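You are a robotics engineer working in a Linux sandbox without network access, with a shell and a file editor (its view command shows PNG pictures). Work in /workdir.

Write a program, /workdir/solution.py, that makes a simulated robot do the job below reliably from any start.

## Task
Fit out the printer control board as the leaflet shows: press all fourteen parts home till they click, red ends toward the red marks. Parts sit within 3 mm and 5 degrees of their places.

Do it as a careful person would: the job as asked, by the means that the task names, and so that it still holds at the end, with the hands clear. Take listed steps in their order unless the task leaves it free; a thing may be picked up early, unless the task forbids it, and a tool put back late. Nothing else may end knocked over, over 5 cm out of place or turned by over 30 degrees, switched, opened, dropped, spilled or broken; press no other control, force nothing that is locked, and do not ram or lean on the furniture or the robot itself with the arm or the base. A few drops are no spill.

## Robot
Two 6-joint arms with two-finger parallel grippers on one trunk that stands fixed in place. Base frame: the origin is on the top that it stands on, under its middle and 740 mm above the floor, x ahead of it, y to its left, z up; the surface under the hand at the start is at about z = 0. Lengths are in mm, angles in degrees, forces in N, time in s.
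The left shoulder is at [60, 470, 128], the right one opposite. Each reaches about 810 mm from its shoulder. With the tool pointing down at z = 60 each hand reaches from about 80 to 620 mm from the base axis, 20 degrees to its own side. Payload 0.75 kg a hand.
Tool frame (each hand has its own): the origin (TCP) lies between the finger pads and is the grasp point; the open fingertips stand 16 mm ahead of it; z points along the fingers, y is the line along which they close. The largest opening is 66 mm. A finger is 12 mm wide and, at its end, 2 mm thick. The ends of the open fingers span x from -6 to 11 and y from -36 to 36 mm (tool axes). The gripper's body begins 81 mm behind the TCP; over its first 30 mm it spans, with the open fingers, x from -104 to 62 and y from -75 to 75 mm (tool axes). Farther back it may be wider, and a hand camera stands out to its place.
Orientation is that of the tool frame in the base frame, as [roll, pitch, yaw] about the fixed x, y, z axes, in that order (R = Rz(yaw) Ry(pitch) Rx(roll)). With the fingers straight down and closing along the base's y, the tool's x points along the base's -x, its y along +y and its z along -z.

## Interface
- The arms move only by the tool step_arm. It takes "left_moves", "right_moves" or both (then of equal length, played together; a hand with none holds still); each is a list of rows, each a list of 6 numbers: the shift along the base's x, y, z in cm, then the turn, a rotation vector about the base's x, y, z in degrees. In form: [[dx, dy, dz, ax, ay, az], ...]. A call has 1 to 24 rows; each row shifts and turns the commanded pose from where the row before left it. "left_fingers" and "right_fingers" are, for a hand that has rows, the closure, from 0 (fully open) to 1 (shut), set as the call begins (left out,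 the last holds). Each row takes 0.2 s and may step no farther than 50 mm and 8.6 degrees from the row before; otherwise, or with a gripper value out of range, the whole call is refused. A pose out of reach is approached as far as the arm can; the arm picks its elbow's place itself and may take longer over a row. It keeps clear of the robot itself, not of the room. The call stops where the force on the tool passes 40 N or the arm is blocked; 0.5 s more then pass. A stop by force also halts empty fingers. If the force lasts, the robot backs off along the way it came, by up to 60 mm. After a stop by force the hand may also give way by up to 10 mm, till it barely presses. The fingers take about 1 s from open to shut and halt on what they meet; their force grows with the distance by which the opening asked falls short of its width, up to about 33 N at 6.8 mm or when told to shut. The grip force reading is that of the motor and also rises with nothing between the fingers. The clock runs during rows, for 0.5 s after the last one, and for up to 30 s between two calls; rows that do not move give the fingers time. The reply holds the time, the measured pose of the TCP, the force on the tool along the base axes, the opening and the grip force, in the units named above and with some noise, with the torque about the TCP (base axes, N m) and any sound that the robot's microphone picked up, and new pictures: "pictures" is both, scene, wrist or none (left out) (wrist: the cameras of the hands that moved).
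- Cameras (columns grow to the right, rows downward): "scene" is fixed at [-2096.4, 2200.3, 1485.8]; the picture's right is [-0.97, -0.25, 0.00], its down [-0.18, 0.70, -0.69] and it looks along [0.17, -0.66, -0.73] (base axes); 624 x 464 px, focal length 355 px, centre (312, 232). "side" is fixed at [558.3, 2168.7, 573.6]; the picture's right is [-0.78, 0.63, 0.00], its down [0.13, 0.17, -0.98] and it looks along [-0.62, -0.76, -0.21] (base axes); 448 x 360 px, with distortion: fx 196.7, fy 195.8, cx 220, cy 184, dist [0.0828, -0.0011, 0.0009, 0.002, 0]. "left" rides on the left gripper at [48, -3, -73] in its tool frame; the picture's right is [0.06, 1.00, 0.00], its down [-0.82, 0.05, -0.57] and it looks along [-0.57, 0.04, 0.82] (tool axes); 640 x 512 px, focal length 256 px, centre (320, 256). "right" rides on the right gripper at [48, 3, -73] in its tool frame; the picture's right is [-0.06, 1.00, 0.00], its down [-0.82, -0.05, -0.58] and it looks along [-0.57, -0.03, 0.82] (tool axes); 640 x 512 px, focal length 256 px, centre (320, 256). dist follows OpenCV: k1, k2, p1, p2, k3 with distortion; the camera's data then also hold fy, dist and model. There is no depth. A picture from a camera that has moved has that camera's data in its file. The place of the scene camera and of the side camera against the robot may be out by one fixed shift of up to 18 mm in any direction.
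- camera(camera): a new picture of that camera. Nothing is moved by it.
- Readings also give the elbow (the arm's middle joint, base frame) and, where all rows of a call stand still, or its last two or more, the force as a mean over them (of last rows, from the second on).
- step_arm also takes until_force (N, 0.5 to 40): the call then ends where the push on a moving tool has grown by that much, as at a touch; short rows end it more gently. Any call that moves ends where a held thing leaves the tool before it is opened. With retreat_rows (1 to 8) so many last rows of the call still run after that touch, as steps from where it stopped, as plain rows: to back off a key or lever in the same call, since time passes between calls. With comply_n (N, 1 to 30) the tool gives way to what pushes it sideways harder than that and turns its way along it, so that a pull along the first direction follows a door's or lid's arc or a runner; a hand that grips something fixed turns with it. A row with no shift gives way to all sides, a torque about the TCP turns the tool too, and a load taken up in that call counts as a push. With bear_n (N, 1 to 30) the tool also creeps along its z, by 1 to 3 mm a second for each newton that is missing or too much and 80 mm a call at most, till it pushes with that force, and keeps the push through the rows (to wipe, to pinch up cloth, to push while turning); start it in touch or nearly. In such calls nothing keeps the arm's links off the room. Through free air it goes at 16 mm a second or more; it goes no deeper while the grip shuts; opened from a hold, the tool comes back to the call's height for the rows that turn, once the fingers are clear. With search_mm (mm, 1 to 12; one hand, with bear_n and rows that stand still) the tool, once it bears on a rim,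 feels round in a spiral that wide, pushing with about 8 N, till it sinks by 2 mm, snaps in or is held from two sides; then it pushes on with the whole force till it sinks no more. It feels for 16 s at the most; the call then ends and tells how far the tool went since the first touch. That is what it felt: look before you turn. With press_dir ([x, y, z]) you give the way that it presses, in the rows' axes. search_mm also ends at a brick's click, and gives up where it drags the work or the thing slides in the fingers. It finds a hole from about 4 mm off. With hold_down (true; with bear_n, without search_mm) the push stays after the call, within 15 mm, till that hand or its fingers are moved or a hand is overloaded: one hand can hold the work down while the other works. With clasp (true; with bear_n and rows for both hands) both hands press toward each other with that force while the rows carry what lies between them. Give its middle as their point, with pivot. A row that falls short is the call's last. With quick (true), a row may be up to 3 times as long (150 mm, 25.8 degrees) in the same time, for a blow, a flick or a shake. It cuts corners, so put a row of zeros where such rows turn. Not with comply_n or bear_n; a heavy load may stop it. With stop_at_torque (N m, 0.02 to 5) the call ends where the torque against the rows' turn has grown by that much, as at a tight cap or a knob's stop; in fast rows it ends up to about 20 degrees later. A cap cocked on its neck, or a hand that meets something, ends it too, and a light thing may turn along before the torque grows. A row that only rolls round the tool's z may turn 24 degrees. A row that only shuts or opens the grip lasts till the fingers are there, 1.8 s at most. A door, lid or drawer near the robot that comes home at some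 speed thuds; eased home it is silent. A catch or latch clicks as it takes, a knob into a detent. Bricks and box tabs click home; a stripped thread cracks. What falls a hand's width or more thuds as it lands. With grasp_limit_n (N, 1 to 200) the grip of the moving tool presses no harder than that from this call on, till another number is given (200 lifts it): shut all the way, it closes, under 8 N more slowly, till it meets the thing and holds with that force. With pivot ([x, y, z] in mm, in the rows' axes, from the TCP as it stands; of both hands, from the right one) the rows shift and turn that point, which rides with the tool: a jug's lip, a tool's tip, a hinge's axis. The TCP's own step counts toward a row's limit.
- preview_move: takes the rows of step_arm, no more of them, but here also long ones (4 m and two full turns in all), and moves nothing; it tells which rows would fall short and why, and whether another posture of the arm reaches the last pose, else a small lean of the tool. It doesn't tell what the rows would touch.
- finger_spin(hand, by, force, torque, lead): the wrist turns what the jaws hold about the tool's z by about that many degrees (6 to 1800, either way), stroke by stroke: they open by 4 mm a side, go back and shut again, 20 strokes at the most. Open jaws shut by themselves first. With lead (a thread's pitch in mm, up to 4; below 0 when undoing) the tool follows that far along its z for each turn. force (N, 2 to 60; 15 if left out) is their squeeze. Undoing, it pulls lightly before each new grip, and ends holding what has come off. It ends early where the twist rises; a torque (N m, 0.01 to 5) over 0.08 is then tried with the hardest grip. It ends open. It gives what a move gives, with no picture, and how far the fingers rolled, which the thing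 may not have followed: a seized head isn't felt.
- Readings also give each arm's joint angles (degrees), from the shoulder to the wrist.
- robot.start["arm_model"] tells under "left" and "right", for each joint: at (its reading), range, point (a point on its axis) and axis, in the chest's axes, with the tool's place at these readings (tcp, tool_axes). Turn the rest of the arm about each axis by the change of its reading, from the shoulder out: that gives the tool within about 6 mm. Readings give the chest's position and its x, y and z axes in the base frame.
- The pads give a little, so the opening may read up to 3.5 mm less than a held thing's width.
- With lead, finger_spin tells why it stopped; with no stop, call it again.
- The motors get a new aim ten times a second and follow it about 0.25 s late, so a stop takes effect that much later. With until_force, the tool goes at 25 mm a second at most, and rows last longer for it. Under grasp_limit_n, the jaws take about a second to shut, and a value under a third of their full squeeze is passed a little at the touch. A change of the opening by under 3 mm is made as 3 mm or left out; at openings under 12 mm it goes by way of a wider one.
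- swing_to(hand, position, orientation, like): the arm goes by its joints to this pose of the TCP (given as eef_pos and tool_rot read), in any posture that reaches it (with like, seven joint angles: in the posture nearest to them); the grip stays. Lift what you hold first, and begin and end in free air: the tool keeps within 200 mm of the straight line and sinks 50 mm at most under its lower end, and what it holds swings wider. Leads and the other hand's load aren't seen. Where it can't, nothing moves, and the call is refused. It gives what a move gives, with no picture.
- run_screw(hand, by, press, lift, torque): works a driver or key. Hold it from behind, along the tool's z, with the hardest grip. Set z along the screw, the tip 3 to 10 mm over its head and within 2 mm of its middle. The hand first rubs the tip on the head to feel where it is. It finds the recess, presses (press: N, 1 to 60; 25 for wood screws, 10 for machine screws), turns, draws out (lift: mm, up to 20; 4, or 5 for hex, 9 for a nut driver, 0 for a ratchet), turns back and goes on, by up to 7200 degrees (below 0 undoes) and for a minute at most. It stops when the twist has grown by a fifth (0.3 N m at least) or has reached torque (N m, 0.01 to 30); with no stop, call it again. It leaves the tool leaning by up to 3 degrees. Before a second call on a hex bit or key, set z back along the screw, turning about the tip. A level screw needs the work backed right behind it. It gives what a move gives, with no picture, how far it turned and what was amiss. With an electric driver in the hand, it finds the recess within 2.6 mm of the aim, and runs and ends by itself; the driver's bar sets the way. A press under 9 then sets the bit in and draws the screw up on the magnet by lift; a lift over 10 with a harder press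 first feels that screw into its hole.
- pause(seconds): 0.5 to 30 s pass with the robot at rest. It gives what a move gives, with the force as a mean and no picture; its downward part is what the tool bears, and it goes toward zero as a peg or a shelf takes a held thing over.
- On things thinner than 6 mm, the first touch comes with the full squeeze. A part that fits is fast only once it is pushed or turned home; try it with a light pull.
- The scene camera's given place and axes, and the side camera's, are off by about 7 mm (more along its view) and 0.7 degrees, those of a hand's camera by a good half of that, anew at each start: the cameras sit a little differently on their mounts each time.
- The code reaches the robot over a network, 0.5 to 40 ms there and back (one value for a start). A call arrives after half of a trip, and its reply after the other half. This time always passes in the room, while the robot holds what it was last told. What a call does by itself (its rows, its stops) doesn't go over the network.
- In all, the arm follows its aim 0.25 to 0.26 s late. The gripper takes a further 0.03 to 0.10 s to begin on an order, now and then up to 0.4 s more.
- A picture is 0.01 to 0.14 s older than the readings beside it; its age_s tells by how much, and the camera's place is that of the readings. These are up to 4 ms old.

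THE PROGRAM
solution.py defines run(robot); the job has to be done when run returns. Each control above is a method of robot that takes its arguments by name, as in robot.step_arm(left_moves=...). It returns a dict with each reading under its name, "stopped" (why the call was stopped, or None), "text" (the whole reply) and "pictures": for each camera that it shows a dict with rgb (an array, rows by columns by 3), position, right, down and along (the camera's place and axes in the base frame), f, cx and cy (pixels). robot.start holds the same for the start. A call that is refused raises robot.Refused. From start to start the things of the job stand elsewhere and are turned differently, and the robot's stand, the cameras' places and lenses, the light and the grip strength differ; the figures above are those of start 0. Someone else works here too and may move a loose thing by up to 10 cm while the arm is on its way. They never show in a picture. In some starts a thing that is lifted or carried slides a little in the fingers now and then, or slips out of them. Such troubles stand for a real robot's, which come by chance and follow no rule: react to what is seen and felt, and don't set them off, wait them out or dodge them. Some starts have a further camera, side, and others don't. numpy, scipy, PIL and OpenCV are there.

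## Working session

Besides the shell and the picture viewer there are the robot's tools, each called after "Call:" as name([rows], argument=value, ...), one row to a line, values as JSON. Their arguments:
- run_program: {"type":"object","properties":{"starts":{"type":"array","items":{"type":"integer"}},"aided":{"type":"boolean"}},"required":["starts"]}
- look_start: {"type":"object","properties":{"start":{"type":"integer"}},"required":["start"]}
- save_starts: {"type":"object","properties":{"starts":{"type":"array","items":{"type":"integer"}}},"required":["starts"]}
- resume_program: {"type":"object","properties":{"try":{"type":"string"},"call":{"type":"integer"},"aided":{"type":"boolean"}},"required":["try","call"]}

Start 0 reads:
time: 0.0
left_eef_pos: [344.2, 238.4, 225.8]
left_tool_rot: [179.6, -0.5, 179.9]
left_ft_force: [-0.3, -0.3, -0.2]
left_moment: [-0.04, -0.03, -0.01]
left_finger_gap: 66.0
left_finger_force: 0.2
left_joint angles: [39.2, 1.8, 0.0, 88.2, 0.0, 90.7, 39.1]
left_elbow: [114.0, 426.0, 426.1]
right_eef_pos: [347.3, -69.6, 224.7]
right_tool_rot: [-179.4, -0.4, -179.9]
right_ft_force: [0.6, -0.1, -0.5]
right_moment: [-0.03, 0.02, 0.0]
right_finger_gap: 66.0
right_finger_force: 0.0
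right_joint angles: [54.3, 30.3, 0.0, 46.6, 0.0, 103.8, 54.2]
right_elbow: [177.9, -305.2, 357.0]
chest position: [0.1, 0.3, 128.0]
chest axes: [[1.0, 0.0, 0.0], [0.0, 1.0, 0.0], [0.0, 0.0, 1.0]]
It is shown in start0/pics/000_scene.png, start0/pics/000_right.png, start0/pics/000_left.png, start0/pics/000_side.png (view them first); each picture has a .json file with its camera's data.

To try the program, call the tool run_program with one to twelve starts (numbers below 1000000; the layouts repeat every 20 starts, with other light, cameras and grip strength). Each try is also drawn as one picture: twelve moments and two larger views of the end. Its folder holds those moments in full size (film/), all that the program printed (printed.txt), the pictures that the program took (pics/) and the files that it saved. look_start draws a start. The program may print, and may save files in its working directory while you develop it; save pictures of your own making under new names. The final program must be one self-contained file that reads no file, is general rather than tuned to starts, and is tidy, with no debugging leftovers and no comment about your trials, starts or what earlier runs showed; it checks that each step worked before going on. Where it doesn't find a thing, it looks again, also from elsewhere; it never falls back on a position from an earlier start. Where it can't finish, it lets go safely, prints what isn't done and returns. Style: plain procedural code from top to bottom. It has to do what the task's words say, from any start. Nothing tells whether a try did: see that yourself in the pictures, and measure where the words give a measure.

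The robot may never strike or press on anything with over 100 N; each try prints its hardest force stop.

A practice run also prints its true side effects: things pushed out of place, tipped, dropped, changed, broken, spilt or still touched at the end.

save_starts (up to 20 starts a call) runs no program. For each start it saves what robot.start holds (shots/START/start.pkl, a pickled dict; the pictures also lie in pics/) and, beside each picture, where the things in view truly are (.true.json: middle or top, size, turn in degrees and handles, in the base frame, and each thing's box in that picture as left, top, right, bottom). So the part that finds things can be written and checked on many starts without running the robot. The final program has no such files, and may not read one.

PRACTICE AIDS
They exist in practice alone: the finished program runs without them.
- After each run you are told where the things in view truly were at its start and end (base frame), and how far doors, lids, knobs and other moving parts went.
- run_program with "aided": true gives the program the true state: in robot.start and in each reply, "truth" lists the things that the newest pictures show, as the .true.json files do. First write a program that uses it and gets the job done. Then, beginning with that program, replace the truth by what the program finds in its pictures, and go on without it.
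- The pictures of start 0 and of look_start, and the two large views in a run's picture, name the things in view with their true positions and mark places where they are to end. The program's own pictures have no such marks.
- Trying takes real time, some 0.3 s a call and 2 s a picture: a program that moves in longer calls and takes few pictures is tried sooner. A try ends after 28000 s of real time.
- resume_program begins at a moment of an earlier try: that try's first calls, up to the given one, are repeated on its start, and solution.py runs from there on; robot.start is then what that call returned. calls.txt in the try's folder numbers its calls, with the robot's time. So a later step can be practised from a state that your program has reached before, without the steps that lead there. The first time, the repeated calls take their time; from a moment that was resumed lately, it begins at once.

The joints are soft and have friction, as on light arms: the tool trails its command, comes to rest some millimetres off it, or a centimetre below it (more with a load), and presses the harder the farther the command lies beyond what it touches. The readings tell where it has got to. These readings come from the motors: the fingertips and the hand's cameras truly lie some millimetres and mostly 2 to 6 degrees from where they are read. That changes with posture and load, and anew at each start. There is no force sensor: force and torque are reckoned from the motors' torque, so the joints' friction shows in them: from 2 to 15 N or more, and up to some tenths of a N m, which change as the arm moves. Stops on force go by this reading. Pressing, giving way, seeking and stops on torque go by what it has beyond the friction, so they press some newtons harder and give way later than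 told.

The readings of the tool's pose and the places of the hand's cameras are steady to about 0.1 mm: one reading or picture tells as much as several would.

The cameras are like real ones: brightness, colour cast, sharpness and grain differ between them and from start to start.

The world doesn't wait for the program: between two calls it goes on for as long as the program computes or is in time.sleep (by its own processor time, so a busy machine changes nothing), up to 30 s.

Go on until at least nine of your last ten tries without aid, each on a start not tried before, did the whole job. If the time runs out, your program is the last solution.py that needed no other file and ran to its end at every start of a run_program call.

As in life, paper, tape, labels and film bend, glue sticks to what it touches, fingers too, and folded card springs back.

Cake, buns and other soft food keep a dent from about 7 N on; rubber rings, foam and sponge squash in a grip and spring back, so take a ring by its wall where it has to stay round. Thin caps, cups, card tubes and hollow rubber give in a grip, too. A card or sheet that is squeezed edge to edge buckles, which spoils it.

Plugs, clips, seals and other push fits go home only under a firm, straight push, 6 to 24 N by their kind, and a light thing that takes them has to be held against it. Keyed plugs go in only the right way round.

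```bash
cd /workdir; ls -laR . | head -60; nproc; free -g; python3 --version; cat start0/pics/*.json
```

```text
.:
total 16
drwxr-xr-x  4 agent agent 4096 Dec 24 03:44 .
drwxr-xr-x 22 root  root  4096 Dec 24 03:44 ..
drwxr-xr-x  2 agent agent 4096 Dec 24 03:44 pics
drwxr-xr-x  3 agent agent 4096 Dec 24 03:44 start0

./pics:
total 8
drwxr-xr-x 2 agent agent 4096 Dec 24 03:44 .
drwxr-xr-x 4 agent agent 4096 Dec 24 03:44 ..

./start0:
total 12
drwxr-xr-x 3 agent agent 4096 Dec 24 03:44 .
drwxr-xr-x 4 agent agent 4096 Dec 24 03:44 ..
drwxr-xr-x 2 agent agent 4096 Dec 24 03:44 pics

./start0/pics:
total 1776
drwxr-xr-x 2 agent agent   4096 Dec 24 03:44 .
drwxr-xr-x 3 agent agent   4096 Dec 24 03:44 ..
-rw-r--r-- 1 agent agent    194 Jan  1  1970 000_left.json
-rw-r--r-- 1 agent agent 511924 Jan  1  1970 000_left.png
-rw-r--r-- 1 agent agent    195 Jan  1  1970 000_right.json
-rw-r--r-- 1 agent agent 529008 Jan  1  1970 000_right.png
-rw-r--r-- 1 agent agent    199 Jan  1  1970 000_scene.json
-rw-r--r-- 1 agent agent 513537 Jan  1  1970 000_scene.png
-rw-r--r-- 1 agent agent    271 Jan  1  1970 000_side.json
-rw-r--r-- 1 agent agent 230868 Jan  1  1970 000_side.png
2
               total        used        free      shared  buff/cache   available
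Mem:               3           0           3           0           0           3
Swap:              0           0           0
Python 3.13.15
{"position": [296.5, 235.1, 299.2], "right": [-0.0569, 0.9983, 0.009], "down": [0.8212, 0.0417, 0.5691], "along": [0.5678, 0.0398, -0.8222], "f": 256.2, "cx": 320.0, "cy": 256.0, "age_s": 0.022}{"position": [299.7, -65.6, 297.4], "right": [0.0599, 0.9982, -0.0096], "down": [0.8198, -0.0437, 0.5709], "along": [0.5694, -0.0421, -0.821], "f": 256.2, "cx": 320.0, "cy": 256.0, "age_s": 0.03}{"position": [-2096.4, 2200.3, 1485.8], "right": [-0.968, -0.2508, 0.0], "down": [-0.1825, 0.7042, -0.6862], "along": [0.1721, -0.6642, -0.7274], "f": 355.3, "cx": 312.0, "cy": 232.0, "age_s": 0.109}{"position": [558.3, 2168.7, 573.6], "right": [-0.7768, 0.6298, 0.0], "down": [0.134, 0.1652, -0.9771], "along": [-0.6153, -0.759, -0.2127], "f": 196.7, "cx": 220.0, "cy": 184.0, "fy": 195.8, "dist": [0.0828, -0.0011, 0.0009, 0.002, 0], "model": "radial", "age_s": 0.073}
```

View /workdir/start0/pics/000_scene.png

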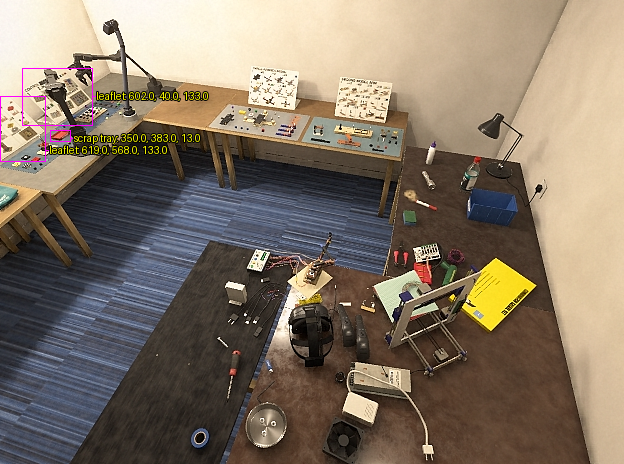

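View /workdir/start0/pics/000_right.png

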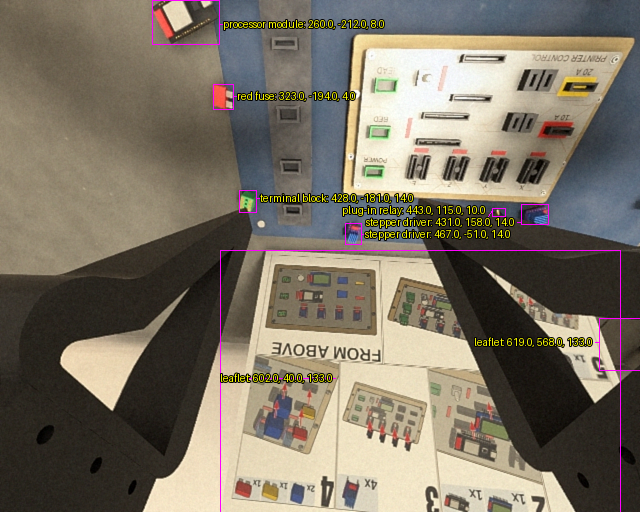

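View /workdir/start0/pics/000_left.png

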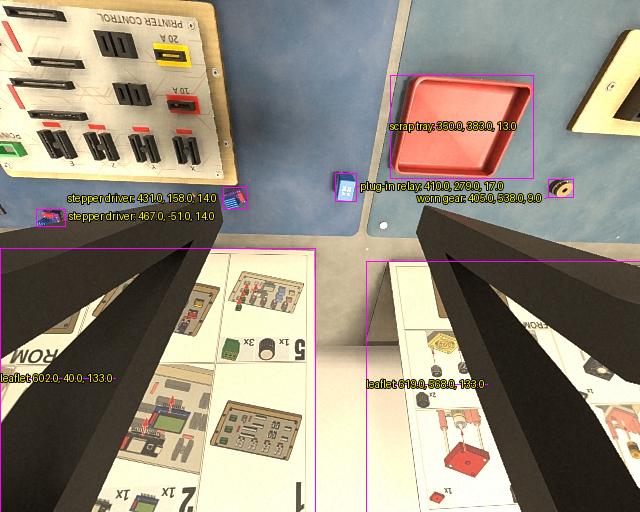

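View /workdir/start0/pics/000_side.png

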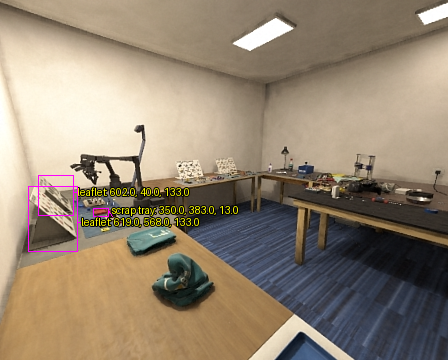

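Call:
save_starts(starts=[0,1,2,3,4,5,6,7,8,9,10,11,12,13,14,15,16,17,18,19])

```text
shots/0: start.pkl, pics/000_scene.true.json, pics/000_right.true.json, pics/000_left.true.json, pics/000_side.true.json
shots/1: start.pkl, pics/000_scene.true.json, pics/000_right.true.json, pics/000_left.true.json, pics/000_side.true.json
shots/2: start.pkl, pics/000_scene.true.json, pics/000_right.true.json, pics/000_left.true.json, pics/000_side.true.json
shots/3: start.pkl, pics/000_scene.true.json, pics/000_right.true.json, pics/000_left.true.json, pics/000_side.true.json
shots/4: start.pkl, pics/000_scene.true.json, pics/000_right.true.json, pics/000_left.true.json, pics/000_side.true.json
shots/5: start.pkl, pics/000_scene.true.json, pics/000_right.true.json, pics/000_left.true.json, pics/000_side.true.json
shots/6: start.pkl, pics/000_scene.true.json, pics/000_right.true.json, pics/000_left.true.json, pics/000_side.true.json
shots/7: start.pkl, pics/000_scene.true.json, pics/000_right.true.json, pics/000_left.true.json, pics/000_side.true.json
shots/8: start.pkl, pics/000_scene.true.json, pics/000_right.true.json, pics/000_left.true.json, pics/000_side.true.json
shots/9: start.pkl, pics/000_scene.true.json, pics/000_right.true.json, pics/000_left.true.json, pics/000_side.true.json
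shots/10: start.pkl, pics/000_scene.true.json, pics/000_right.true.json, pics/000_left.true.json, pics/000_side.true.json
shots/11: start.pkl, pics/000_scene.true.json, pics/000_right.true.json, pics/000_left.true.json, pics/000_side.true.json
shots/12: start.pkl, pics/000_scene.true.json, pics/000_right.true.json, pics/000_left.true.json, pics/000_side.true.json
shots/13: start.pkl, pics/000_scene.true.json, pics/000_right.true.json, pics/000_left.true.json, pics/000_side.true.json
shots/14: start.pkl, pics/000_scene.true.json, pics/000_right.true.json, pics/000_left.true.json, pics/000_side.true.json
shots/15: start.pkl, pics/000_scene.true.json, pics/000_right.true.json, pics/000_left.true.json, pics/000_side.true.json
shots/16: start.pkl, pics/000_scene.true.json, pics/000_right.true.json, pics/000_left.true.json, pics/000_side.true.json
shots/17: start.pkl, pics/000_scene.true.json, pics/000_right.true.json, pics/000_left.true.json, pics/000_side.true.json
shots/18: start.pkl, pics/000_scene.true.json, pics/000_right.true.json, pics/000_left.true.json, pics/000_side.true.json
shots/19: start.pkl, pics/000_scene.true.json, pics/000_right.true.json, pics/000_left.true.json, pics/000_side.true.json
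```

Call:
look_start(start=1)

```text
time: 0.0
left_eef_pos: [315.1, 162.6, 274.3]
left_tool_rot: [179.4, -0.3, 180.0]
left_ft_force: [-1.0, 0.6, -0.6]
left_moment: [-0.05, 0.03, 0.0]
left_finger_gap: 65.9
left_finger_force: 0.0
left_joint angles: [50.4, 9.4, 0.0, 69.1, -0.1, 102.2, 50.3]
left_elbow: [128.9, 386.9, 413.9]
right_eef_pos: [343.8, -85.1, 224.2]
right_tool_rot: [-179.3, -0.4, -179.9]
right_ft_force: [0.5, -0.1, -0.1]
right_moment: [0.03, 0.01, 0.01]
right_finger_gap: 65.9
right_finger_force: 0.1
right_joint angles: [53.6, 26.2, 0.0, 53.7, 0.0, 101.0, 53.4]
right_elbow: [169.8, -319.9, 371.0]
chest position: [-0.1, 0.2, 128.0]
chest axes: [[1.0, 0.0004, 0.0], [-0.0004, 1.0, 0.0], [0.0, 0.0, 1.0]]
pictures: runs/002_start1/pics/000_scene.png, runs/002_start1/pics/000_right.png, runs/002_start1/pics/000_left.png, runs/002_start1/pics/000_side.png
```

```bash
cd /workdir; ls shots/0 shots/0/pics; for f in shots/0/pics/*.true.json; do echo $f; cat $f; echo; done; python3 -c "
import pickle
d=pickle.load(open('shots/0/start.pkl','rb'))
for k,v in d.items():
    if k=='pictures':
        for c,p in v.items(): print(c,{a:(b.shape if a=='rgb' else b) for a,b in p.items()})
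    else: print(k,repr(v))
"; pip list 2>/dev/null
```

```text
shots/0:
pics
start.pkl

shots/0/pics:
000_left.json
000_left.png
000_left.true.json
000_right.json
000_right.png
000_right.true.json
000_scene.json
000_scene.png
000_scene.true.json
000_side.json
000_side.png
000_side.true.json
shots/0/pics/000_left.true.json
{"time_s": 0.0, "things": [{"name": "stepper driver", "centre": [431.0, 158.0, 14.0], "size": [16.0, 21.0, 23.0], "yaw": -162.0, "tilt": 0, "foot_top_z": [2.0, 25.0], "box": [223, 187, 247, 209]}, {"name": "stepper driver", "centre": [467.0, -51.0, 14.0], "size": [16.0, 21.0, 23.0], "yaw": -103.0, "tilt": 0, "foot_top_z": [2.0, 25.0], "box": [36, 209, 65, 226]}, {"name": "red fuse", "centre": [323.0, -194.0, 4.0], "size": [19.0, 5.0, 19.0], "yaw": -13.0, "tilt": 99, "foot_top_z": [0.0, 9.0]}, {"name": "plug-in relay", "centre": [410.0, 279.0, 17.0], "size": [22.0, 16.0, 30.0], "yaw": -4.0, "tilt": 0, "foot_top_z": [2.0, 32.0], "box": [335, 173, 356, 201]}, {"name": "plug-in relay", "centre": [443.0, 115.0, 10.0], "size": [22.0, 16.0, 30.0], "yaw": -60.0, "tilt": 90, "foot_top_z": [2.0, 18.0]}, {"name": "terminal block", "centre": [428.0, -181.0, 14.0], "size": [17.0, 14.0, 24.0], "yaw": -18.0, "tilt": 0, "foot_top_z": [2.0, 26.0]}, {"name": "processor module", "centre": [260.0, -212.0, 8.0], "size": [53.0, 26.0, 14.0], "yaw": -70.0, "tilt": 3, "foot_top_z": [0.0, 16.0]}, {"name": "scrap tray", "centre": [350.0, 383.0, 13.0], "size": [110.0, 85.0, 22.0], "yaw": -90.0, "tilt": 0, "foot_top_z": [2.0, 24.0], "box": [390, 75, 533, 178]}, {"name": "leaflet", "centre": [602.0, 40.0, 133.0], "size": [420.0, 193.0, 265.0], "yaw": -90.0, "tilt": 0, "foot_top_z": [0.0, 265.0], "box": [0, 248, 315, 512]}, {"name": "worn gear", "centre": [405.0, 538.0, 9.0], "size":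 [17.0, 17.0, 14.0], "yaw": -90.0, "tilt": 0, "foot_top_z": [2.0, 16.0], "box": [548, 179, 573, 197]}, {"name": "leaflet", "centre": [619.0, 568.0, 133.0], "size": [420.0, 193.0, 265.0], "yaw": -90.0, "tilt": 0, "foot_top_z": [0.0, 265.0], "box": [366, 261, 640, 512]}]}
shots/0/pics/000_right.true.json
{"time_s": 0.0, "things": [{"name": "stepper driver", "centre": [431.0, 158.0, 14.0], "size": [16.0, 21.0, 23.0], "yaw": -162.0, "tilt": 0, "foot_top_z": [2.0, 25.0], "box": [521, 204, 548, 224]}, {"name": "stepper driver", "centre": [467.0, -51.0, 14.0], "size": [16.0, 21.0, 23.0], "yaw": -103.0, "tilt": 0, "foot_top_z": [2.0, 25.0], "box": [345, 223, 361, 244]}, {"name": "red fuse", "centre": [323.0, -194.0, 4.0], "size": [19.0, 5.0, 19.0], "yaw": -13.0, "tilt": 99, "foot_top_z": [0.0, 9.0], "box": [213, 84, 233, 109]}, {"name": "plug-in relay", "centre": [410.0, 279.0, 17.0], "size": [22.0, 16.0, 30.0], "yaw": -4.0, "tilt": 0, "foot_top_z": [2.0, 32.0]}, {"name": "plug-in relay", "centre": [443.0, 115.0, 10.0], "size": [22.0, 16.0, 30.0], "yaw": -60.0, "tilt": 90, "foot_top_z": [2.0, 18.0], "box": [492, 208, 505, 216]}, {"name": "terminal block", "centre": [428.0, -181.0, 14.0], "size": [17.0, 14.0, 24.0], "yaw": -18.0, "tilt": 0, "foot_top_z": [2.0, 26.0], "box": [239, 190, 256, 212]}, {"name": "processor module", "centre": [260.0, -212.0, 8.0], "size": [53.0, 26.0, 14.0], "yaw": -70.0, "tilt": 3, "foot_top_z": [0.0, 16.0], "box": [152, 0, 219, 44]}, {"name": "scrap tray", "centre": [350.0, 383.0, 13.0], "size": [110.0, 85.0, 22.0], "yaw": -90.0, "tilt": 0, "foot_top_z": [2.0, 24.0]}, {"name": "leaflet", "centre": [602.0, 40.0, 133.0], "size": [420.0, 193.0, 265.0], "yaw": -90.0, "tilt": 0, "foot_top_z": [0.0, 265.0], "box": [220, 250, 620, 512]}, {"name": "worn gear",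 "centre": [405.0, 538.0, 9.0], "size": [17.0, 17.0, 14.0], "yaw": -90.0, "tilt": 0, "foot_top_z": [2.0, 16.0]}, {"name": "leaflet", "centre": [619.0, 568.0, 133.0], "size": [420.0, 193.0, 265.0], "yaw": -90.0, "tilt": 0, "foot_top_z": [0.0, 265.0], "box": [599, 318, 640, 370]}]}
shots/0/pics/000_scene.true.json
{"time_s": 0.0, "things": [{"name": "stepper driver", "centre": [431.0, 158.0, 14.0], "size": [16.0, 21.0, 23.0], "yaw": -162.0, "tilt": 0, "foot_top_z": [2.0, 25.0]}, {"name": "stepper driver", "centre": [467.0, -51.0, 14.0], "size": [16.0, 21.0, 23.0], "yaw": -103.0, "tilt": 0, "foot_top_z": [2.0, 25.0]}, {"name": "red fuse", "centre": [323.0, -194.0, 4.0], "size": [19.0, 5.0, 19.0], "yaw": -13.0, "tilt": 99, "foot_top_z": [0.0, 9.0]}, {"name": "plug-in relay", "centre": [410.0, 279.0, 17.0], "size": [22.0, 16.0, 30.0], "yaw": -4.0, "tilt": 0, "foot_top_z": [2.0, 32.0]}, {"name": "plug-in relay", "centre": [443.0, 115.0, 10.0], "size": [22.0, 16.0, 30.0], "yaw": -60.0, "tilt": 90, "foot_top_z": [2.0, 18.0]}, {"name": "terminal block", "centre": [428.0, -181.0, 14.0], "size": [17.0, 14.0, 24.0], "yaw": -18.0, "tilt": 0, "foot_top_z": [2.0, 26.0]}, {"name": "processor module", "centre": [260.0, -212.0, 8.0], "size": [53.0, 26.0, 14.0], "yaw": -70.0, "tilt": 3, "foot_top_z": [0.0, 16.0]}, {"name": "scrap tray", "centre": [350.0, 383.0, 13.0], "size": [110.0, 85.0, 22.0], "yaw": -90.0, "tilt": 0, "foot_top_z": [2.0, 24.0], "box": [50, 130, 70, 141]}, {"name": "leaflet", "centre": [602.0, 40.0, 133.0], "size": [420.0, 193.0, 265.0], "yaw": -90.0, "tilt": 0, "foot_top_z": [0.0, 265.0], "box": [22, 68, 92, 125]}, {"name": "worn gear", "centre": [405.0, 538.0, 9.0], "size": [17.0, 17.0, 14.0], "yaw": -90.0, "tilt": 0, "foot_top_z": [2.0, 16.0]}, {"name": "leaflet", "centre":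 [619.0, 568.0, 133.0], "size": [420.0, 193.0, 265.0], "yaw": -90.0, "tilt": 0, "foot_top_z": [0.0, 265.0], "box": [0, 96, 45, 161]}]}
shots/0/pics/000_side.true.json
{"time_s": 0.0, "things": [{"name": "stepper driver", "centre": [431.0, 158.0, 14.0], "size": [16.0, 21.0, 23.0], "yaw": -162.0, "tilt": 0, "foot_top_z": [2.0, 25.0]}, {"name": "stepper driver", "centre": [467.0, -51.0, 14.0], "size": [16.0, 21.0, 23.0], "yaw": -103.0, "tilt": 0, "foot_top_z": [2.0, 25.0]}, {"name": "red fuse", "centre": [323.0, -194.0, 4.0], "size": [19.0, 5.0, 19.0], "yaw": -13.0, "tilt": 99, "foot_top_z": [0.0, 9.0]}, {"name": "plug-in relay", "centre": [410.0, 279.0, 17.0], "size": [22.0, 16.0, 30.0], "yaw": -4.0, "tilt": 0, "foot_top_z": [2.0, 32.0]}, {"name": "plug-in relay", "centre": [443.0, 115.0, 10.0], "size": [22.0, 16.0, 30.0], "yaw": -60.0, "tilt": 90, "foot_top_z": [2.0, 18.0]}, {"name": "terminal block", "centre": [428.0, -181.0, 14.0], "size": [17.0, 14.0, 24.0], "yaw": -18.0, "tilt": 0, "foot_top_z": [2.0, 26.0]}, {"name": "processor module", "centre": [260.0, -212.0, 8.0], "size": [53.0, 26.0, 14.0], "yaw": -70.0, "tilt": 3, "foot_top_z": [0.0, 16.0]}, {"name": "scrap tray", "centre": [350.0, 383.0, 13.0], "size": [110.0, 85.0, 22.0], "yaw": -90.0, "tilt": 0, "foot_top_z": [2.0, 24.0], "box": [93, 208, 108, 216]}, {"name": "leaflet", "centre": [602.0, 40.0, 133.0], "size": [420.0, 193.0, 265.0], "yaw": -90.0, "tilt": 0, "foot_top_z": [0.0, 265.0], "box": [38, 175, 73, 215]}, {"name": "worn gear", "centre": [405.0, 538.0, 9.0], "size": [17.0, 17.0, 14.0], "yaw": -90.0, "tilt": 0, "foot_top_z": [2.0, 16.0]}, {"name": "leaflet", "centre": [619.0, 568.0, 133.0], "size": [420.0, 193.0, 265.0], "yaw": -90.0, "tilt": 0, "foot_top_z": [0.0, 265.0], "box": [28, 186, 77, 251]}]}
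stopped None
text 'time: 0.0\nleft_eef_pos: [344.2, 238.4, 225.8]\nleft_tool_rot: [179.6, -0.5, 179.9]\nleft_ft_force: [-0.3, -0.3, -0.2]\nleft_moment: [-0.04, -0.03, -0.01]\nleft_finger_gap: 66.0\nleft_finger_force: 0.2\nleft_joint angles: [39.2, 1.8, 0.0, 88.2, 0.0, 90.7, 39.1]\nleft_elbow: [114.0, 426.0, 426.1]\nright_eef_pos: [347.3, -69.6, 224.7]\nright_tool_rot: [-179.4, -0.4, -179.9]\nright_ft_force: [0.6, -0.1, -0.5]\nright_moment: [-0.03, 0.02, 0.0]\nright_finger_gap: 66.0\nright_finger_force: 0.0\nright_joint angles: [54.3, 30.3, 0.0, 46.6, 0.0, 103.8, 54.2]\nright_elbow: [177.9, -305.2, 357.0]\nchest position: [0.1, 0.3, 128.0]\nchest axes: [[1.0, 0.0, 0.0], [0.0, 1.0, 0.0], [0.0, 0.0, 1.0]]'
time 0.0
left_eef_pos [344.2, 238.4, 225.8]
left_tool_rot [179.6, -0.5, 179.9]
left_ft_force [-0.3, -0.3, -0.2]
left_moment [-0.04, -0.03, -0.01]
left_finger_gap 66.0
left_finger_force 0.2
left_joint angles [39.2, 1.8, 0.0, 88.2, 0.0, 90.7, 39.1]
left_elbow [114.0, 426.0, 426.1]
right_eef_pos [347.3, -69.6, 224.7]
right_tool_rot [-179.4, -0.4, -179.9]
right_ft_force [0.6, -0.1, -0.5]
right_moment [-0.03, 0.02, 0.0]
right_finger_gap 66.0
right_finger_force 0.0
right_joint angles [54.3, 30.3, 0.0, 46.6, 0.0, 103.8, 54.2]
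right_elbow [177.9, -305.2, 357.0]
chest position [0.1, 0.3, 128.0]
chest axes [[1.0, 0.0, 0.0], [0.0, 1.0, 0.0], [0.0, 0.0, 1.0]]
scene {'position': array([-2096.4,  2200.3,  1485.8]), 'right': array([-0.968 , -0.2508,  0.    ]), 'down': array([-0.1825,  0.7042, -0.6862]), 'along': array([ 0.1721, -0.6642, -0.7274]), 'f': 355.3, 'cx': 312.0, 'cy': 232.0, 'age_s': 0.109, 'rgb': (464, 624, 3)}
right {'position': array([299.7, -65.6, 297.4]), 'right': array([ 0.0599,  0.9982, -0.0096]), 'down': array([ 0.8198, -0.0437,  0.5709]), 'along': array([ 0.5694, -0.0421, -0.821 ]), 'f': 256.2, 'cx': 320.0, 'cy': 256.0, 'age_s': 0.03, 'rgb': (512, 640, 3)}
left {'position': array([296.5, 235.1, 299.2]), 'right': array([-0.0569,  0.9983,  0.009 ]), 'down': array([0.8212, 0.0417, 0.5691]), 'along': array([ 0.5678,  0.0398, -0.8222]), 'f': 256.2, 'cx': 320.0, 'cy': 256.0, 'age_s': 0.022, 'rgb': (512, 640, 3)}
side {'position': array([ 558.3, 2168.7,  573.6]), 'right': array([-0.7768,  0.6298,  0.    ]), 'down': array([ 0.134 ,  0.1652, -0.9771]), 'along': array([-0.6153, -0.759 , -0.2127]), 'f': 196.7, 'cx': 220.0, 'cy': 184.0, 'fy': 195.8, 'dist': array([ 0.0828, -0.0011,  0.0009,  0.002 ,  0.    ]), 'model': 'radial', 'age_s': 0.073, 'rgb': (360, 448, 3)}
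arm_model {'left': {'at': [39.2, 1.84, 0.0, 88.22, 0.01, 90.66, 39.08], 'range': [[-175.0, 175.0], [-104.0, 70.0], [0.0, 0.0], [2.0, 178.0], [-175.0, 175.0], [-105.0, 126.0], [-175.0, 175.0]], 'point': [[60.0, 470.0, -48.0], [60.0, 470.0, 0.0], [60.0, 470.0, 0.0], [113.6, 426.3, 298.0], [268.6, 299.9, 297.7], [346.1, 236.7, 297.6], [345.1, 237.5, 192.9]], 'axis': [[0.0, 0.0, -1.0], [0.632, 0.775, 0.0], [0.0, 0.0, 0.0], [0.632, 0.775, 0.0], [-0.775, 0.632, 0.0011], [0.632, 0.775, -0.0001], [0.0099, -0.0079, 0.9999]], 'slides': [False, False, False, False, False, False, False], 'tcp': [344.2, 238.3, 97.9], 'tool_axes': [[-1.0, 0.0011, 0.0091], [0.0012, 1.0, 0.0078], [-0.0091, 0.0078, -0.9999]]}, 'right': {'at': [54.33, 30.35, 0.0, 46.62, 0.01, 103.76, 54.18], 'range': [[-175.0, 175.0], [-104.0, 70.0], [0.0, 0.0], [2.0, 178.0], [-175.0, 175.0], [-105.0, 126.0], [-175.0, 175.0]], 'point': [[60.0, -470.0, -48.0], [60.0, -470.0, 0.0], [60.0, -470.0, 0.0], [178.4, -305.1, 228.8], [292.0, -146.8, 273.9], [348.8, -67.7, 296.5], [348.0, -68.8, 191.7]], 'axis': [[0.0, 0.0, 1.0], [-0.8124, 0.5831, 0.0], [0.0, 0.0, 0.0], [-0.8124, 0.5831, 0.0], [0.5681, 0.7915, 0.2254], [-0.8124, 0.5831, 0.0002], [-0.0077, -0.0103, -0.9999]], 'slides': [False, False, False, False, False, False, False], 'tcp': [347.3, -69.7, 96.7], 'tool_axes': [[-1.0, -0.0019, 0.0069], [-0.002, 0.9999, -0.0103], [-0.0069, -0.0103, -0.9999]]}}
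```

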